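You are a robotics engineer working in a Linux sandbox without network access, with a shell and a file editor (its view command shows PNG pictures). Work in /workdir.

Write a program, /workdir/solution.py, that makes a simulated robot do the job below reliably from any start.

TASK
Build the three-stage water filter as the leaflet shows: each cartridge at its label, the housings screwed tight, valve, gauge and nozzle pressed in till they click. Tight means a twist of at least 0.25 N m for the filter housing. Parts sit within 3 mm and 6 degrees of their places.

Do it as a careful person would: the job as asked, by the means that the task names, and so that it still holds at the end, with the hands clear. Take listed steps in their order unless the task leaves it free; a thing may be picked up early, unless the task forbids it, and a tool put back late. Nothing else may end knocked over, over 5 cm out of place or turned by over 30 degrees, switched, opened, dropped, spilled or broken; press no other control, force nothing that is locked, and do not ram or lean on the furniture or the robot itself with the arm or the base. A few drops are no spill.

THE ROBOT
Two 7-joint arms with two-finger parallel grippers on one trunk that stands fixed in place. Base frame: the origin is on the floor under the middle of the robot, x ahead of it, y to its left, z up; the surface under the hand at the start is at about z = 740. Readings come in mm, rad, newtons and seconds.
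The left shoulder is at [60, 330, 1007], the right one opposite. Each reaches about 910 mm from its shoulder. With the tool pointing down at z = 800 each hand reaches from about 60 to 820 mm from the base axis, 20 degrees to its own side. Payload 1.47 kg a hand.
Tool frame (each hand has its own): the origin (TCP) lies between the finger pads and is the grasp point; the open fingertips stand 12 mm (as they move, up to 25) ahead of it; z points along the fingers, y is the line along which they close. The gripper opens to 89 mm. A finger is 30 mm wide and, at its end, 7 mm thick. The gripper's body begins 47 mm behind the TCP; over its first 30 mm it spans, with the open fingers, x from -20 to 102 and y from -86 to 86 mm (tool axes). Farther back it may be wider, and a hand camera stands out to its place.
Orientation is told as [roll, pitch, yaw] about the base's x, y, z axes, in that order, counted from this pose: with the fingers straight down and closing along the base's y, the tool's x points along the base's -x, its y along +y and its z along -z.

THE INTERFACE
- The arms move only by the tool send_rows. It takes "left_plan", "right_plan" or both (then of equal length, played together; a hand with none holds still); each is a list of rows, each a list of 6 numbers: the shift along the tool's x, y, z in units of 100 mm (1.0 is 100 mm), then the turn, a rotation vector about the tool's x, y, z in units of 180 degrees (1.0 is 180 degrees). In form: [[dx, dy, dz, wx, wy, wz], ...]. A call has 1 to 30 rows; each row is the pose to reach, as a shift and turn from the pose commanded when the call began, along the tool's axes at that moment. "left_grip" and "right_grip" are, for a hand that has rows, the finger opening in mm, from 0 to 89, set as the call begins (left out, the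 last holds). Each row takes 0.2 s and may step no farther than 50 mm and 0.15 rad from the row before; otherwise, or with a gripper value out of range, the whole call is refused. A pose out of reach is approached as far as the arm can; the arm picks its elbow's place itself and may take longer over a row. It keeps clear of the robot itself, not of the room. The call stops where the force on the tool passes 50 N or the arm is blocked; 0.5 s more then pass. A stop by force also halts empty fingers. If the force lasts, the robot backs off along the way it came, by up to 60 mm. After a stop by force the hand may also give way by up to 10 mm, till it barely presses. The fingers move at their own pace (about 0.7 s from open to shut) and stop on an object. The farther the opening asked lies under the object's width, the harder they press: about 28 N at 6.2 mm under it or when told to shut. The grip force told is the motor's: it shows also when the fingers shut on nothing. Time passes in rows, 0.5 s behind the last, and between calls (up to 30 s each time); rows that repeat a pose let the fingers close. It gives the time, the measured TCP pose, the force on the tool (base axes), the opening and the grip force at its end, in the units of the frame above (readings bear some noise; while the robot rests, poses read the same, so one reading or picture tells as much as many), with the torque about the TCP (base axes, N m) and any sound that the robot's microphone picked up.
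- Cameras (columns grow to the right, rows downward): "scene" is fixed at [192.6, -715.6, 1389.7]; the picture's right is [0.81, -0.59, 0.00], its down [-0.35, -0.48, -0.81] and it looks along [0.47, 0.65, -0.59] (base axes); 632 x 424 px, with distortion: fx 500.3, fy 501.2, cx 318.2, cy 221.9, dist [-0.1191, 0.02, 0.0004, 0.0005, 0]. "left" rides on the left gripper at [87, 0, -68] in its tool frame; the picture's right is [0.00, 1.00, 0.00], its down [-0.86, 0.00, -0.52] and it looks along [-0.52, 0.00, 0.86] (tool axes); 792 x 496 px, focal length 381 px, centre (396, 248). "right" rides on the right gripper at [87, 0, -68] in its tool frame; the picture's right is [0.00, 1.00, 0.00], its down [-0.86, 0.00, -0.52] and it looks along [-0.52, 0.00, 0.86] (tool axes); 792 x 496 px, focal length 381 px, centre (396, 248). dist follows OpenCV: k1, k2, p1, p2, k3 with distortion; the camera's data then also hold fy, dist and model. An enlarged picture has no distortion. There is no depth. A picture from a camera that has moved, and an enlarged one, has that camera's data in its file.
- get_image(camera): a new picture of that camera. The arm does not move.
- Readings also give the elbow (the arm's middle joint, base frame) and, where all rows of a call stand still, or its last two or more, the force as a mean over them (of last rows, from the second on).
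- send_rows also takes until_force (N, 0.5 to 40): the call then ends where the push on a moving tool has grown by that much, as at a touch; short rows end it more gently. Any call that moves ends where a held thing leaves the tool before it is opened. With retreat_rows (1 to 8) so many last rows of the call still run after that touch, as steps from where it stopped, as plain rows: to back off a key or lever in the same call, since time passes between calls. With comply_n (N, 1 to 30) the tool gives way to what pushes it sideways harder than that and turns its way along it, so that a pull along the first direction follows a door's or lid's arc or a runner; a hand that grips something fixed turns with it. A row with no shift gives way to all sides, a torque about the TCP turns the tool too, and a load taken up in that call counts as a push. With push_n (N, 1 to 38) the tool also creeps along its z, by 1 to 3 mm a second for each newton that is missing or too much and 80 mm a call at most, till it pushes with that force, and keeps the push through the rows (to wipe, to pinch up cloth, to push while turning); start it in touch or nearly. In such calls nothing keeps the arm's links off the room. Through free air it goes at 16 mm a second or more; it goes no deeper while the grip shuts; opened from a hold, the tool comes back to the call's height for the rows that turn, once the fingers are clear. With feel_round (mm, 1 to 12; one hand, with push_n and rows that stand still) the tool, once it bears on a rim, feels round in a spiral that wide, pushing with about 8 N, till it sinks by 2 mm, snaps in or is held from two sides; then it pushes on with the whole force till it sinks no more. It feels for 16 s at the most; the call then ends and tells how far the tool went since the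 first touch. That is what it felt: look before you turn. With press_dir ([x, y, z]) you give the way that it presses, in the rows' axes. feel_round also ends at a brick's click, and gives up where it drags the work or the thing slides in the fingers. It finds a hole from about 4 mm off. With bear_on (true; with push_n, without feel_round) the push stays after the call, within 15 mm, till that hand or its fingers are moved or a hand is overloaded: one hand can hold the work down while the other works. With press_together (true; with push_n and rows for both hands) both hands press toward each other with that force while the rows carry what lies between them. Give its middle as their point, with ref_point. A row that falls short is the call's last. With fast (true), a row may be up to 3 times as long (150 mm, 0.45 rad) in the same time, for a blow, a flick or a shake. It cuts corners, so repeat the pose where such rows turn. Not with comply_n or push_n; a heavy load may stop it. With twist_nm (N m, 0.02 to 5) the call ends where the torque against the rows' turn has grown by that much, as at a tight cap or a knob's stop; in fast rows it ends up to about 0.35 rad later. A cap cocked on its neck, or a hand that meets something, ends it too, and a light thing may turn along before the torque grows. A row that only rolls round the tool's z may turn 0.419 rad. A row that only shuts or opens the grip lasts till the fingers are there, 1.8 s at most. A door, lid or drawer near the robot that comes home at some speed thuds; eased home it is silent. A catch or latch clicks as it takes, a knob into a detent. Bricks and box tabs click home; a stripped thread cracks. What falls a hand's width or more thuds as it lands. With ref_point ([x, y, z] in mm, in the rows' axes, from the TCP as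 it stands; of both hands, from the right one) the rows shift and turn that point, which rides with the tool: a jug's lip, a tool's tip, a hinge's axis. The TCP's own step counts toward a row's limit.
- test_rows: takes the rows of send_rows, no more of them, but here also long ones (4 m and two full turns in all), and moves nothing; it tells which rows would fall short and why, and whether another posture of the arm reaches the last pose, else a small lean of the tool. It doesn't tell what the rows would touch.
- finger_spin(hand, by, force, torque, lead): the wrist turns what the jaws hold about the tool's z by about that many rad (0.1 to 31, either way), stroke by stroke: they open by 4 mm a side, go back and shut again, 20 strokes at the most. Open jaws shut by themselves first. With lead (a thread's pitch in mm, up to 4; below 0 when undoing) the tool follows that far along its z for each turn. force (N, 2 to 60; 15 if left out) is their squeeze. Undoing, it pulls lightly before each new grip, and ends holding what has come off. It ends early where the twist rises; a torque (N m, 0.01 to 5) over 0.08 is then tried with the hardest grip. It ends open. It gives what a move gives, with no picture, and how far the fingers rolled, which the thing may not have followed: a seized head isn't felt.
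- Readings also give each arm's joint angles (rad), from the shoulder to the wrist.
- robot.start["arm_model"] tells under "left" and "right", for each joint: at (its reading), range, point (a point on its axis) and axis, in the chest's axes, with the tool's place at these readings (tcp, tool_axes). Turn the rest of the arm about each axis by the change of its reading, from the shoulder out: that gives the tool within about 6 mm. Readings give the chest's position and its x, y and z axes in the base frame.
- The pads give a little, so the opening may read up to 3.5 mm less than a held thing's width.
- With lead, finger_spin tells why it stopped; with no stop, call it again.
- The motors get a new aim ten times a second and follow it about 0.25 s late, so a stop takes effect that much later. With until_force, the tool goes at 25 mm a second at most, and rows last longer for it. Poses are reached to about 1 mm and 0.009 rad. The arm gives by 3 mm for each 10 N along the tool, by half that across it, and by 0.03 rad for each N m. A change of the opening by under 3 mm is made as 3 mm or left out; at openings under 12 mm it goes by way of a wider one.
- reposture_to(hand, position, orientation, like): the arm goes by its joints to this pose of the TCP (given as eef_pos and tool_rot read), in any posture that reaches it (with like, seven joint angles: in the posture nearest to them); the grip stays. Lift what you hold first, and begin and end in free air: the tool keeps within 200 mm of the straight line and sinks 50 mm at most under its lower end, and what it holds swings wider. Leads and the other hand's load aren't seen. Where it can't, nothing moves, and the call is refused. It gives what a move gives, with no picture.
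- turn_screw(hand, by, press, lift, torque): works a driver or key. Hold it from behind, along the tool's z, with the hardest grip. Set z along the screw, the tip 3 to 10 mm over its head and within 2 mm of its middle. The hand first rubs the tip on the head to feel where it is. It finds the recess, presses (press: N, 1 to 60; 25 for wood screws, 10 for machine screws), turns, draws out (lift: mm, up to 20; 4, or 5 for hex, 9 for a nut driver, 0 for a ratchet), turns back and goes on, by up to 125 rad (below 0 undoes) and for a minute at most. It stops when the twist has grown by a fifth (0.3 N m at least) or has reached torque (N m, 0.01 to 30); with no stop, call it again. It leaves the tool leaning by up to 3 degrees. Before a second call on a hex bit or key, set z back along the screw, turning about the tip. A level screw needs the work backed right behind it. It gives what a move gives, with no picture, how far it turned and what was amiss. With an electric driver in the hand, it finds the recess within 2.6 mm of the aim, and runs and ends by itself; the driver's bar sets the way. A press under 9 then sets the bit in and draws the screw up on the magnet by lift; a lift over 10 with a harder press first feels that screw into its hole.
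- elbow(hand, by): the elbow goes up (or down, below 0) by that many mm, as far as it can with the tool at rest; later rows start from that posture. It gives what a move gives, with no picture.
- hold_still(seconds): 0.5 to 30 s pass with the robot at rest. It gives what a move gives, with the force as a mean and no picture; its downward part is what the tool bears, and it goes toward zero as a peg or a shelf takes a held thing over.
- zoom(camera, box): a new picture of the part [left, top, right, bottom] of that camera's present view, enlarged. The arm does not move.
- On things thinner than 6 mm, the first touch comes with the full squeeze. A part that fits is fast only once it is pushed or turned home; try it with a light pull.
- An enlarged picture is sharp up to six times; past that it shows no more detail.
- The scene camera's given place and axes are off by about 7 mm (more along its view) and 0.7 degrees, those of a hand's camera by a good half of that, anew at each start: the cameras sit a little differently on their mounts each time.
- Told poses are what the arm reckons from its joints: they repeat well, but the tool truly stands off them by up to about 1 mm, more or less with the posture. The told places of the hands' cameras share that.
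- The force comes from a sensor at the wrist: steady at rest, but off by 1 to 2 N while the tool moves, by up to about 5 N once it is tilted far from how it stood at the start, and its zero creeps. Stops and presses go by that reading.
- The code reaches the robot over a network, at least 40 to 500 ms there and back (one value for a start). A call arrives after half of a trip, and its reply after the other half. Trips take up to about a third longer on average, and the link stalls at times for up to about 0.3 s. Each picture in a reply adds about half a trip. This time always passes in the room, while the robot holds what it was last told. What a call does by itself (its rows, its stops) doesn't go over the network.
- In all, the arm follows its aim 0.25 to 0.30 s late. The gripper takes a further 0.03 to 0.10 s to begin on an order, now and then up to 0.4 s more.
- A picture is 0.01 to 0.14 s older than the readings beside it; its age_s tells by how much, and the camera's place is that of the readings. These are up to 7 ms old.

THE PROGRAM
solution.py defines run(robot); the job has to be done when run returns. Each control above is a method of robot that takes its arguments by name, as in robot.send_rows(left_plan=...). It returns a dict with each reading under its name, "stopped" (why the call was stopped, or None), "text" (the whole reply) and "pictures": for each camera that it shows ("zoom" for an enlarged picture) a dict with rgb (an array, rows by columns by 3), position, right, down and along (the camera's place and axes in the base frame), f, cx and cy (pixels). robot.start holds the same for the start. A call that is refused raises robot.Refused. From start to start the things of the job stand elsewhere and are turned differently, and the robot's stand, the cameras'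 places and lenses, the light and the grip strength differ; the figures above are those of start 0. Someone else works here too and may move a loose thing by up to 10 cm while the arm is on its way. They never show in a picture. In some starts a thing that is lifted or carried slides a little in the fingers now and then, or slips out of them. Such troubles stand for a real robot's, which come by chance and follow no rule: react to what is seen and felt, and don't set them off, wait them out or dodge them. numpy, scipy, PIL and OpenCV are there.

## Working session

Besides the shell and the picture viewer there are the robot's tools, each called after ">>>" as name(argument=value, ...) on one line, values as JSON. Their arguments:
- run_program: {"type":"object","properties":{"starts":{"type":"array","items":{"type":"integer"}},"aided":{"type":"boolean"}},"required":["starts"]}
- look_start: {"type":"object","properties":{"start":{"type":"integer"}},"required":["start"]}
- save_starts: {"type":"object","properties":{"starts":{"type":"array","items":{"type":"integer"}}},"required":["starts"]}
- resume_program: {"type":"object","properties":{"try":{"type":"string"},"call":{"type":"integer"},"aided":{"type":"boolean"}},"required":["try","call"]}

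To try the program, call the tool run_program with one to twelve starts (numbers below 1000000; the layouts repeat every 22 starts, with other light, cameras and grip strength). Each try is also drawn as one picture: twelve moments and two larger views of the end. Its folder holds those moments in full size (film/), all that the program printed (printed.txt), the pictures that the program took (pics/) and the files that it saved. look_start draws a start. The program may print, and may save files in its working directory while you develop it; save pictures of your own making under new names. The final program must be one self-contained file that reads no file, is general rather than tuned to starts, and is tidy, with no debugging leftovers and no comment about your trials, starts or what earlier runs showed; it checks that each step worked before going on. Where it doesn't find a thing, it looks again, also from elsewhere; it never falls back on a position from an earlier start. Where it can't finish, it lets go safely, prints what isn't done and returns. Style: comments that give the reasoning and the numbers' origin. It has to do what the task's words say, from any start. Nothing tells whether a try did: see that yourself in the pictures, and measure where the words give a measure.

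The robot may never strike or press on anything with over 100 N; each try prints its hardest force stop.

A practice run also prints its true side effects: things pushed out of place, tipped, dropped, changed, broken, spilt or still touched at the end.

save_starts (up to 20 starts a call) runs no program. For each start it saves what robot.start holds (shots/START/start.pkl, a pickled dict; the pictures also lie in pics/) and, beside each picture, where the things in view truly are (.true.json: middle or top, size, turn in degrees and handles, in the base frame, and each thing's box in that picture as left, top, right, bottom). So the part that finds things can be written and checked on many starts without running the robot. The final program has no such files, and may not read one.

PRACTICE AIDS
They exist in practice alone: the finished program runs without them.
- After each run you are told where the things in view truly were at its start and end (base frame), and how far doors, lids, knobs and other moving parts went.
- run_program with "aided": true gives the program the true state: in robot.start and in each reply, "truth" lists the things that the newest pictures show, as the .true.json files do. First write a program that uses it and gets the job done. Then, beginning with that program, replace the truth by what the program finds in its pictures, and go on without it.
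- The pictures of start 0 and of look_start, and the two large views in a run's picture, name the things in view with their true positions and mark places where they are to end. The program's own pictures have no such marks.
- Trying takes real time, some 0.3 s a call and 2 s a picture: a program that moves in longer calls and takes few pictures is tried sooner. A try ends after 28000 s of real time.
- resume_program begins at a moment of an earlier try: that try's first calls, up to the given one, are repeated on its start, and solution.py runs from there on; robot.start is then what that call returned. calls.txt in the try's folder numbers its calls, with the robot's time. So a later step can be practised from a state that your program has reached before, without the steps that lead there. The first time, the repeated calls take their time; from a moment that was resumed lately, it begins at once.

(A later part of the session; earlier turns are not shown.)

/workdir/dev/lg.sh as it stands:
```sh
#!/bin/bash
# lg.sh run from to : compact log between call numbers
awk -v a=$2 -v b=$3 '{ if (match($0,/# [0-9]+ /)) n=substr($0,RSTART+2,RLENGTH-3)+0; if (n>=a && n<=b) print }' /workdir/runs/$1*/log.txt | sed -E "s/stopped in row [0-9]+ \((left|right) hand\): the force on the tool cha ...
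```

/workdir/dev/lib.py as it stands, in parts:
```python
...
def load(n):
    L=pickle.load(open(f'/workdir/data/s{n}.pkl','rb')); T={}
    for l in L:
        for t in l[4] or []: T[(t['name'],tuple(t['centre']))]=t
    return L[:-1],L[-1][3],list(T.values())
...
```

View /workdir/runs/069_start4013/film.png

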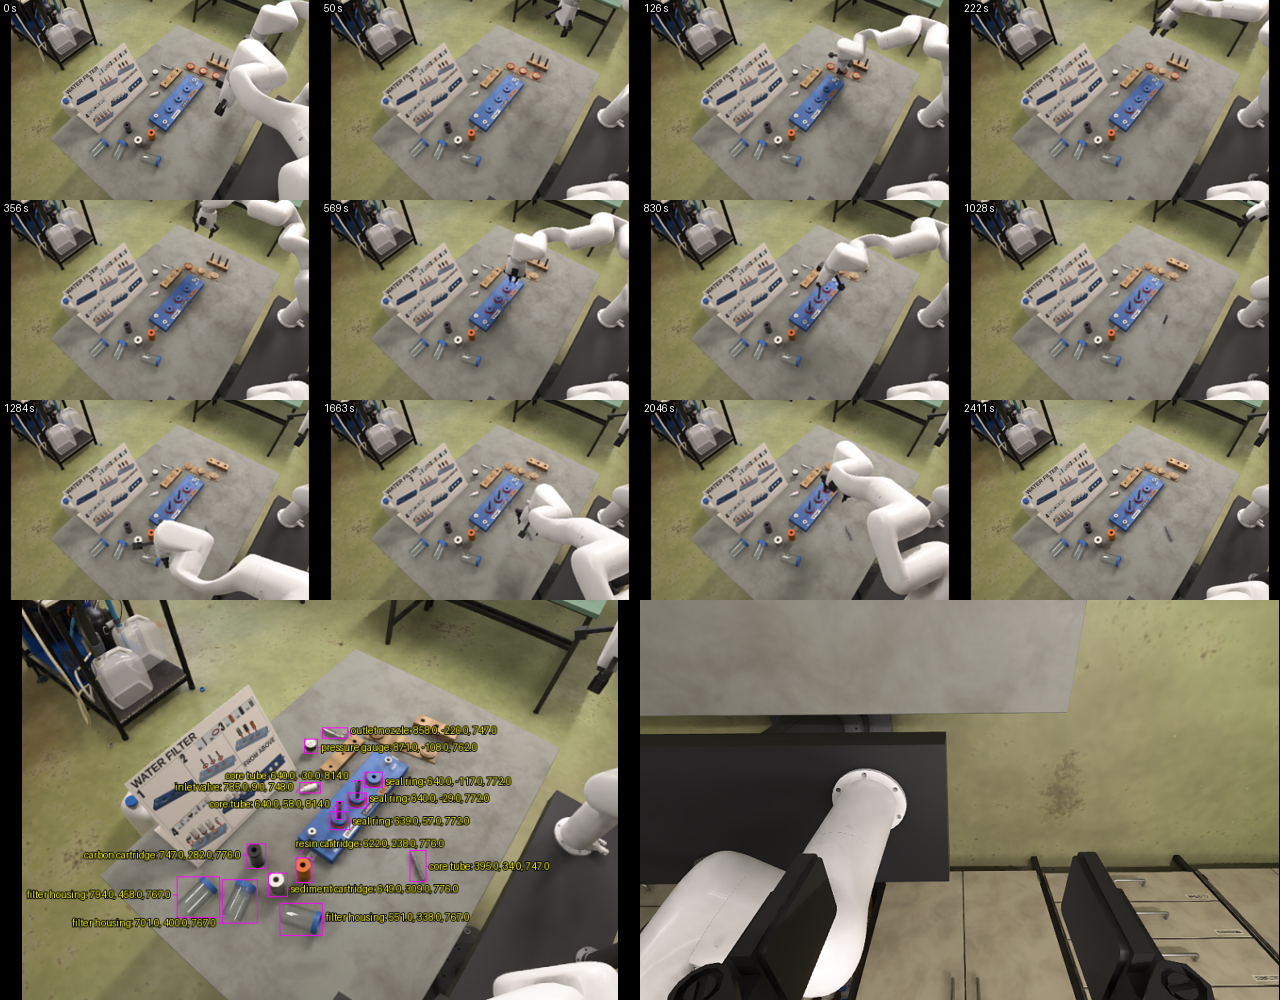

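```bash
cd /workdir; sed -n 260,430p src/p4_vision.py; for k in "core tube" "cartridge" "housing"; do echo "$k: " $(cat runs/0[56]*/log.txt | awk -v k="$k" '/> set_fingers_on/{on=($0~k)} /< set_fingers_on/{if(on) print $3}' | sort -n | uniq -c | awk '{printf "%s(%s) ",$2,$1}'); done
```

```text
def true_turn(fitting, view):
    """Sets a standing fitting's turn right by a view from straight above."""
    for _ in range(2):
        if fitting.kind is NOZZLE:
            fitting.pose = fitting.pose @ turn(z=spout_turn(fitting, view))
        else:
            centred = Thing(fitting.kind, fitting.pose)
            fit(centred, [view], (), (1, 1, 0, 0, 0, 0))
            fitting.pose = fitting.pose @ turn(z=red_turn(centred, view, NEEDLE if fitting.kind is GAUGE else LEVER))


def calibrate(arms, manifold, views):
    """Finds how the hands' cameras really sit, from views of the manifold and of their own pads.
    The priors are the 4 mm and 0.4 degrees by which their mountings are said to be off, and the
    millimetre by which an arm may stand off its told pose, differently in each view."""
    doubt = np.array([(4, 4, 4, 0.007, 0.007, 0.007)] * len(arms) + [(10, 10, 0, 0, 0, 0.03)]
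                     + [(0.7, 0.7, 0.7, 0.002, 0.002, 0.002)] * len(views))
    twists, frame = np.zeros(doubt.shape), manifold.pose
    for stage, reach in enumerate((16, 12, 8, 6, 10, 6, 4, 3, 2, 2)):
        found = []
        for i, view in enumerate(views, len(arms) + 1):
            # The pads are so near that they lie within reach only once the manifold has done the rough work.
            for thing in [Thing(MANIFOLD, manifold.pose @ twist(twists[i]))] + [Thing(PADS, view.tool)] * (stage > 3):
                edges = Edges(thing, view, ())
                slopes = np.zeros((len(edges.points), *doubt.shape))
                slopes[:, arms.index(view.arm)] = -edges.slopes(view.frame)
                if thing.kind is MANIFOLD:
                    slopes[:, i] = slopes[:, len(arms)] = edges.slopes(thing.pose)
                found.append(((slopes * doubt).reshape(-1, doubt.size), *edges.nearest(reach)))
        so_far = (twists / np.maximum(doubt, 1e-9)).ravel()
        twists += robust_step(*map(np.concatenate, zip(*found)), so_far, reach / 3).reshape(-1, 6) * doubt
        manifold.pose = frame @ twist(twists[len(arms)])
        for arm, error in zip(arms, twists):
            arm.mounting = twist(error)
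        for view in views:
            view.align()


class Plan:
    """The colours that several views show over a part of the table, seen from above."""

    def __init__(self, views, known, low, high, refuted=()):
        self.views, self.known, self.refuted = views, known, refuted
        self.corner = np.array(low, float)
        self.cells = np.ceil((np.array(high) - low) / CELL).astype(int)
        self.pictures, self.levels = {}, {}

    def unexplained(self, view, colour):
        """The pixels of a colour, leaving out those that known things account for."""
        if (view, colour) not in self.pictures:
            counts = view.free.copy()
            for thing in self.known:
                solids = [s for s in thing.kind.solids if s.colour == colour or thing.kind in (LEAFLET, RING) and colour != "wood"
                          or colour in ("busy", "gleam", "slotted") and s.colour not in ("wood", "blue")]
                solids += [TITLE] * (thing.kind is MANIFOLD)
                if solids:
                    counts &= 1 - view.outline(solids, thing.pose, 3)
            self.pictures[view, colour] = np.dstack([view.colours[colour] * counts / np.float32(255), counts])
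        return self.pictures[view, colour]

    def share(self, colour, height):
        """For each cell, the share of the views that show a colour at that height above it."""
        level = 8 * round(height / 8)
        if (colour, level) not in self.levels:
            both = sum(view.on_plan(self.unexplained(view, colour), level, self.corner, self.cells) for view in self.views)
            self.levels[colour, level] = both[..., 0] / (both[..., 1] + 0.3)
        return self.levels[colour, level]

    def table(self):
        """The outline of the table's top, the largest grey patch, less a rim of 40 mm."""
        grey = morph(np.uint8(self.share("table", TABLE) > 0.55), cv2.MORPH_OPEN, 7)
        patch = max(cv2.findContours(grey, cv2.RETR_EXTERNAL, cv2.CHAIN_APPROX_SIMPLE)[0], key=cv2.contourArea)
        top = cv2.erode(cv2.fillConvexPoly(0 * grey, cv2.convexHull(patch), 1), np.ones((21, 21)), borderValue=0)
        return np.float32(cv2.convexHull(cv2.findNonZero(top))[:, 0] * CELL + self.corner)

    def suspects(self, kind, rest, period, table):
        """Poses in one kind of rest at which a thing's colours show, the likeliest first."""
        allowed = np.zeros(self.cells[::-1], np.uint8)
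        cv2.fillConvexPoly(allowed, np.int32((table - self.corner) / CELL), 1)
        found, marks = [], kind.marks(shift(z=TABLE) @ rest)
        for yaw in np.arange(0, period - 0.01, rad(5 if kind.radius > 100 else 15)) if period else (0,):
            tally = allowed
            for colour, points in marks.items():
                points = apply(turn(z=yaw), points)
                tally = tally * sum(np.roll(self.share(colour, z), (-round(y / CELL), -round(x / CELL)), (0, 1))
                                    for x, y, z in points) / len(points)
            rows, columns = np.nonzero((tally == cv2.dilate(tally, np.ones((7, 7)))) & (tally > 0.2 * tally.max()))
            found += [(tally[r, c], (c, r), yaw) for r, c in zip(rows, columns)]
        for _, cell, yaw in sorted(found, reverse=True)[:150]:
            yield shift(*self.corner + CELL * np.array(cell), TABLE) @ turn(z=yaw) @ rest

    def possible(self, thing, propped):
        """Whether a thing would have something to rest on, and not be inside another. A standing
        part may stick in a hole with up to a third of its skin."""
        skin = thing.skin
        gaps = np.array([other.distance(skin) for other in self.known] + [skin[:, 2] - TABLE])
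        resting = gaps[:-1].min() < 7 if propped else gaps.min() < 4
        inside = 0.2 if propped else 0.35 if thing.pose[2, 2] > 0.9 else 0.15
        return (resting and gaps[-1].min() > -6 and (gaps < -2).mean(1).max() < inside
                and (gaps[:-1] < 1).mean(1).max(initial=0) < 0.45)

    def worth(self, thing, views):
        """A match's merit, cut down if known things account for its colours, or if it has misled before."""
        own = shown = 0.1
        for view, (colour, points) in itertools.product(views, thing.kind.marks(thing.pose).items()):
            pixels = view.project(points[view.sees(points, self.known)])[0]
            if len(pixels):
                own += view.sample(self.unexplained(view, colour), pixels)[..., 0].sum()
                shown += view.sample(view.colours[colour], pixels).sum() / 255
        misled = sum(ramp(np.linalg.norm(other.middle - thing.middle), 35, 20) for other in self.refuted if other.kind is thing.kind)
        return merit(thing, views, self.known) * ramp(own / shown, 0.1, 0.7) * 0.72 ** min(misled, 2)

    def search(self, kind, table, fallen=False):
        """The best match for a kind of thing that is not one of the known things, and its merit.
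        A thing that may have fallen is also looked for on top of the others, and leaning on them."""
        holder, seats = SEATS.get(kind, (None, ()))
        seated = self.best(kind, [([thing.pose @ seat for thing in self.known if thing.kind is holder for seat in seats], 0)])
        if seated[0] > 0.2:
            return seated
        fallen = fallen and kind.propped
        rests = kind.rests + [(raised(rest, DECK), period) for rest, period in kind.on_table if fallen]
        found = self.best(kind, [(self.suspects(kind, rest, period, table), period) for rest, period in rests])
        found = found if found[0] > seated[0] else seated
        if found[1] and kind in STANDS:  # their even colour tells little of how far along their length they lie
            way = found[1].pose[:3, 0 if kind is HOLDER else 2]
            slid = self.best(kind, [([shift(*step * way) @ found[1].pose for step in (-20, -10, 10, 20)], 1)])
            found = slid if slid[0] > found[0] else found
        if fallen and found[0] < 0.5:
            propped = self.best(kind, [(self.suspects(kind, rest, 2 * math.pi, table), 1) for rest in kind.propped], True)
            found = propped if propped[0] > found[0] + 0.05 else found
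        if fallen and found[1] and min(other.distance(found[1].skin).min() for other in self.known) < 7:
            varied = self.varied(found[1])
            found = varied if varied[0] > found[0] + 0.03 else found
        return found

    def varied(self, thing):
        """The best match near a part that touches others: it may rest at any roll, and its ends are easily mixed up."""
        kind, hub, best = thing.kind, shift(z=thing.kind.middle[2]), (0, None)
        views = best_views(thing, self.views, self.known, 4)
        for end, roll in itertools.product((0, math.pi), (-1, -0.5, 0, 0.5, 1) if kind.one_sided else (0,)):
            guess = Thing(kind, thing.pose @ hub @ turn(x=end) @ turn(z=roll) @ inverse(hub))
            for share in (1, 0.4):
                fit(guess, views, self.known, share * np.array((4, 4, 5, 0.12, 0.12, 0.25 * kind.one_sided)), guess.pose @ hub)
            if self.possible(guess, True):
                best = max(best, (self.worth(guess, views), guess), key=lambda pair: pair[0])
        return best

    def best(self, kind, groups, propped=False):
        tried = []
        for poses, period in groups:
            turning = (0.03 if kind.radius > 100 else 0.12) * bool(period)
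            doubt = np.array((5, 5, 4 * propped, 0.12 * propped, 0.12 * propped, turning))
            things = (thing for thing in (Thing(kind, where) for where in poses) if self.possible(thing, propped))
            for thing in itertools.islice(things, 16 if period and not propped else 8):
                views = best_views(thing, self.views, self.known, 2 + propped)
                fit(thing, views, self.known, doubt, rough=True)
                tried.append((self.worth(thing, views), thing, doubt))
        best = 0, None
        for _, thing, doubt in sorted(tried, key=lambda entry: -entry[0])[:5]:
            views = best_views(thing, self.views, self.known, 4)
            fit(thing, views, self.known, doubt * (0.8 if propped else 0.45))
            if self.possible(thing, propped):
                best = max(best, (self.worth(thing, views), thing), key=lambda pair: pair[0])
        return best
core tube:  26.7(1) 28.3(1) 28.7(1) 29.8(1) 30.5(1) 30.6(2)
cartridge:  44.3(1) 44.7(1) 44.8(2)
housing:  32.2(1) 32.4(2) 32.5(2) 32.9(5) 33.0(2) 33.1(2) 33.3(3) 33.4(5) 33.5(1) 33.6(9) 33.7(6) 33.8(7) 33.9(13) 34.0(18) 34.1(15) 34.2(20) 34.3(7) 34.4(8) 34.5(10) 34.6(3) 34.7(3) 34.8(3) 34.9(2) 35.0(1) 35.1(4) 35.2(1) 42.3(1)
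```

```bash
cd /workdir; dev/lg.sh 069_start4013 50 345 "repo|pictures_from|send" | cut -c1-200; python3 - <<'EOF'
import pickle,glob,numpy as np
from scipy.spatial.transform import Rotation as R
np.set_printoptions(precision=2,suppress=True)
for d in sorted(glob.glob('/workdir/runs/069*')):
    f=sorted(glob.glob(d+'/state*.pkl'),key=lambda s:int(s.split('state')[-1][:-4]))[0]; st=pickle.load(open(f,'rb'))
    print(d[-9:], st['things'][0][1][:3,3], np.degrees(np.arctan2(st['things'][0][1][1,0],st['things'][0][1][0,0])).round(2), [(m[:3,3],np.degrees(R.from_matrix(m[:3,:3]).as_rotvec())) for m in st['mount']])
EOF
```

```text
 # 55 picture 16 right come_to
 gone? seal holder False moved 3.8 
 gone? fitting block False moved 4.3 
 gone? seal ring False moved 3.2 
 gone? seal ring False moved 3.2 
 gone? seal ring False moved 3.6 
 # 60 picture 17 right come_to
 gone? seal holder False moved 2.7 
 gone? seal ring False moved 2.9 
 gone? seal ring False moved 3.6 
 gone? core tube False moved 2.4 
 gone? core tube False moved 3.9 
 gone? core tube False moved 4.3 
 < come_to right lean 0/0 cost 0.8 w 6 s 0 o 20 back 0/0 
 > cock seal ring
 # 67 picture 18 right cock
 < cock off [ 3. -5.6 -1.8] 
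 > come_to seal ring
 # 72 picture 19 right come_to
 gone? seal holder False moved 1.9 
 < come_to right lean 0/0 cost 0.8 w 6 s 0 o 20 back 0/0 
> insert seal ring
 # 83 picture 20 right aim
 > measure_load
 < measure_load [638.2 54.9 818.8] share 0.80 
 > mouth seal ring
 < mouth [-2.5 -0.1 43.3]
 # 85 picture 21 right aim
 > measure_load
 < measure_load [636.7 57.7 797.7] share 0.81 
 > mouth seal ring
 < mouth [-2.2 -0.1 43.3]
 # 92 picture 22 right insert
 > seen_at seal ring
 < seen_at merit 0.66 
== 1 seal ring call 92 t 168 cpu 37
> take seal ring
 > come_to seal ring
 # 98 picture 23 right come_to
 gone? seal ring False moved 1.7 
 < come_to right lean 0/0 cost 0.8 w 6 s 0 o 20 back 0/0 
 > cock seal ring
 # 105 picture 24 right cock
 gone? seal holder False moved 2.2 
 < cock off [ 1.6 -0.3 -2.1] 
 > come_to seal ring
 # 110 picture 25 right come_to
 gone? fitting block False moved 3.7 
 gone? tube block False moved 3.1 
 gone? core tube False moved 3.6 
 < come_to right lean 0/0 cost 1.0 w 6 s 0 o 20 back 0/0 
Trying again, as the fingers did not close on the seal ring.
> recover
 > take_stock
 gone? seal holder False moved 4.1 
 gone? fitting block False moved 4.1 
 gone? tube block False moved 6.2 
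 gone? seal ring False moved 6.0 
 gone? pressure gauge False moved 5.2 
 gone? outlet nozzle False moved 6.5 
 gone? core tube False moved 4.8 
 gone? core tube False moved 5.9 
 gone? core tube False moved 6.5 
 < take_stock missing []
> take seal ring
 > come_to seal ring
 # 132 picture 30 right come_to
 gone? seal holder False moved 2.6 
 gone? tube block False moved 5.4 
 gone? seal ring False moved 3.9 
 gone? core tube False moved 2.6 
 gone? core tube False moved 3.0 
 # 135 picture 31 right come_to
 gone? core tube False moved 3.7 
 < come_to right lean 0/0 cost 0.8 w 6 s 0 o 20 back 0/0 
 > cock seal ring
 # 142 picture 32 right cock
 gone? seal holder False moved 2.2 
 < cock off [-1.3 -4.5 -1.9] 
 > come_to seal ring
 # 145 picture 33 right come_to
 < come_to right lean 0/0 cost 0.8 w 6 s 0 o 20 back 0/0 
> insert seal ring
 # 156 picture 34 right aim
 > measure_load
 < measure_load [637.5 -29.3 817. ] share 0.82 
 > mouth seal ring
 < mouth [-0.1 0.7 42.6]
 # 158 picture 35 right aim
 > measure_load
 < measure_load [638.4 -30.3 795.6] share 0.85 
 > mouth seal ring
 < mouth [-0.3 0.6 42.5]
 # 165 picture 36 right insert
 > seen_at seal ring
 < seen_at merit 0.78 
== 2 seal ring call 165 t 298 cpu 55
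> take seal ring
 > come_to seal ring
 # 170 picture 37 right come_to
 gone? seal holder False moved 2.4 
 gone? outlet nozzle False moved 2.6 
 gone? seal ring False moved 3.9 
 # 173 picture 38 right come_to
 gone? outlet nozzle False moved 2.9 
 < come_to right lean 0/0 cost 0.8 w 6 s 0 o 20 back 0/0 
 > cock seal ring
 # 180 picture 39 right cock
 gone? seal holder False moved 2.2 
 < cock off [ 1.4 -0.2 -2.1] 
 > come_to seal ring
 # 185 picture 40 right come_to
 gone? seal holder False moved 2.5 
 gone? fitting block False moved 3.2 
 gone? outlet nozzle False moved 2.9 
 < come_to right lean 0/0 cost 1.3 w 6 s 0 o 20 back 0/0 
 > cock seal ring
 # 192 picture 41 right cock
 gone? seal holder False moved 2.1 
 < cock off [ 1.7 1.1 -2. ] 
 > come_to seal ring
 # 197 picture 42 right come_to
 gone? seal holder False moved 1.8 
 gone? outlet nozzle True moved 0.0 
Trying again, as the outlet nozzle seems not to be where it was.
> recover
 > take_stock
 gone? seal holder False moved 2.0 
 gone? fitting block False moved 3.8 
 gone? tube block False moved 2.7 
 gone? outlet nozzle False moved 3.0 
 gone? core tube False moved 2.5 
 gone? core tube False moved 1.7 
 gone? core tube False moved 1.7 
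 gone? seal ring False moved 2.7 
 < take_stock missing []
> take seal ring
 > come_to seal ring
 # 213 picture 47 right come_to
 gone? seal holder False moved 3.5 
 gone? fitting block False moved 2.2 
 < come_to right lean 0/0 cost 0.9 w 6 s 0 o 20 back 0/0 
 > cock seal ring
 # 220 picture 48 right cock
 gone? seal holder False moved 1.8 
 < cock off [-1.6 1.2 -1.7] 
 > come_to seal ring
 # 225 picture 49 right come_to
 gone? seal holder False moved 3.7 
 gone? fitting block False moved 4.3 
 gone? seal ring False moved 4.3 
 # 228 picture 50 right come_to
 < come_to right lean 0/0 cost 1.4 w 6 s 0 o 20 back 0/0 
Trying again, as the fingers did not close on the seal ring.
> recover
 > take_stock
 gone? seal holder False moved 8.8 
 gone? fitting block False moved 4.9 
 gone? tube block False moved 4.3 
 gone? core tube False moved 1.6 
 < take_stock missing []
> take seal ring
 > come_to seal ring
 # 249 picture 55 right come_to
 gone? seal holder False moved 2.4 
 gone? fitting block False moved 4.0 
 gone? outlet nozzle False moved 4.1 
 gone? seal ring False moved 3.8 
 # 254 picture 56 right come_to
 gone? outlet nozzle False moved 3.8 
 < come_to right lean 0/0 cost 0.8 w 6 s 0 o 20 back 0/0 
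 > cock seal ring
 # 261 picture 57 right cock
 gone? seal holder False moved 1.7 
 < cock off [ 1.6 -0. -2.1] 
 > come_to seal ring
 # 266 picture 58 right come_to
 gone? fitting block False moved 1.8 
 gone? outlet nozzle False moved 4.5 
 < come_to right lean 0/0 cost 0.8 w 6 s 0 o 20 back 0/0 
 > cock seal ring
 # 273 picture 59 right cock
 gone? seal holder False moved 2.1 
 < cock off [ 5.6 0. -2.3] 
 > come_to seal ring
 # 279 picture 60 right come_to
 gone? seal holder False moved 3.1 
 gone? tube block False moved 3.8 
 gone? outlet nozzle False moved 4.2 
 gone? seal ring False moved 2.8 
 # 285 picture 61 right come_to
 gone? seal holder False moved 4.1 
 gone? outlet nozzle False moved 3.9 
 gone? seal ring False moved 3.2 
 # 291 picture 62 right come_to
 gone? seal holder False moved 4.1 
 gone? outlet nozzle False moved 4.7 
 gone? seal ring False moved 3.2 
Trying again, as the seal ring does not keep still.
> recover
 > take_stock
 gone? seal holder False moved 4.1 
 gone? fitting block False moved 4.8 
 gone? tube block False moved 3.1 
 gone? pressure gauge False moved 1.9 
 gone? core tube False moved 1.6 
 < take_stock missing []
> take seal ring
 > come_to seal ring
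 # 310 picture 67 right come_to
 gone? seal holder False moved 2.1 
 gone? fitting block False moved 5.0 
 gone? outlet nozzle False moved 4.7 
 gone? seal ring False moved 4.0 
 # 313 picture 68 right come_to
 < come_to right lean 0/0 cost 0.7 w 6 s 0 o 20 back 0/0 
> insert seal ring
 # 322 picture 69 right aim
 > measure_load
 < measure_load [ 638.7 -119.9 818.4] share 0.76 
 > mouth seal ring
 < mouth [ 1.3 -0.6 43.3]
 # 324 picture 70 right aim
 > measure_load
 < measure_load [ 639.7 -118.8 798.2] share 0.83 
 > mouth seal ring
 < mouth [-1.5 -1.2 44.4]
 # 332 picture 71 right insert
 > seen_at seal ring
 < seen_at merit 0.83 
== call 332 t 569 cpu 79
> prepare
== 3 core tube call 332 t 569 cpu 80
> take core tube
 > come_to core tube
 # 336 picture 72 right come_to
 gone? tube block False moved 4.0 
 < come_to right lean 15/15 cost 0.1 w 12 s 0 o 26 back 0/0 
> insert core tube
 # 345 picture 73 right aim
 > measure_load
 < measure_load [641. 57.7 804.7] share 0.64 
 > mouth core tube
 < mouth [-0.3 -2.3 43.6]
start4005 [639.85  69.87 740.  ] -90.03 [(array([ 3.44,  6.87, -4.67]), array([ 0.15,  0.05, -0.15])), (array([ 1.62, -2.91,  3.61]), array([ 0.32, -0.43, -0.02]))]
start4008 [640.32 -29.9  740.  ] -90.0 [(array([-0.22, -3.86,  1.31]), array([ 0.01, -0.11, -0.17])), (array([-0.37,  2.58, -1.36]), array([ 0.05, -0.09, -0.68]))]
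start4009 [640.53 -29.89 740.  ] -89.94 [(array([3.39, 0.54, 1.09]), array([ 0.15, -0.18, -0.33])), (array([-0.52,  1.45,  4.48]), array([ 0.13, -0.12,  0.67]))]
start4013 [638.92 -30.32 740.  ] -90.0 [(array([-0.41,  3.39,  1.76]), array([0.26, 0.06, 0.09])), (array([ 3.87,  2.28, -3.73]), array([ 0.21, -0.19,  0.39]))]
start4017 [640.84  69.33 740.  ] -90.0 [(array([-0.42,  3.99,  4.4 ]), array([-0.07, -0.32,  0.38])), (array([ 2.61,  3.22, -4.69]), array([ 0.34, -0.42,  0.01]))]
start4018 [640.66  19.87 740.  ] -89.91 [(array([2.86, 1.55, 1.2 ]), array([-0.03, -0.07,  0.01])), (array([-4.04,  2.34,  6.88]), array([-0.03, -0.03,  0.21]))]
```

```bash
cd /workdir; ls; wc -l src/*; ls dev | head -100; ls -d */ | head; ls runs 2>/dev/null | tail -20
```

```text
data
dev
pics
runs
shots
solution.py
src
src_051
src_054
src_057
src_061
src_064
start0
v
   235 src/p1_geom.py
   248 src/p2_models.py
    95 src/p3_kin.py
   425 src/p4_vision.py
   188 src/p5_arm.py
   398 src/p6_plan.py
   972 src/p7_job.py
  2561 total
ba.py
build.py
e1.py
e2.py
e3.py
e4.py
e5.py
e6.py
e7.py
e8.py
e9.py
ed.py
kin0.py
lg.sh
lib.py
lib0.py
p0.pkl
p1.pkl
pm.py
pv.py
ringlib.py
sheet.py
shim.py
show.py
t1.py
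t10.py
t11.py
t12.py
t13.py
t14.py
t15.py
t16.py
t17.py
t18.py
t19.py
t2.py
t20.py
t21.py
t22.py
t23.py
t24.py
t25.py
t26.py
t27.py
t28.py
t29.py
t3.py
t30.py
t31.py
t32.py
t4.py
t40.py
t41.py
t42.py
t43.py
t44.py
t45.py
t46.py
t47.py
t48.py
t49.py
t5.py
t50.py
t51.py
t52.py
t53.py
t54.py
t55.py
t56.py
t57.py
t58.py
t59.py
t6.py
t60.py
t61.py
t62.py
t63.py
t64.py
t65.py
t7.py
t70.py
t71.py
t72.py
t8.py
t80.py
t81.py
t82.py
t83.py
t9.py
tab.py
x1.py
x2.py
x3.py
xlib.py
data/
dev/
pics/
runs/
shots/
src/
src_051/
src_054/
src_057/
src_061/
063_start2997
063_start2998
063_start2999
063_start3000
064_start3003
064_start3005
064_start3008
064_start3010
064_start3011
064_start3012
065_start3005
066_start3005
067_start3005
068_start3005
069_start4005
069_start4008
069_start4009
069_start4013
069_start4017
069_start4018
```

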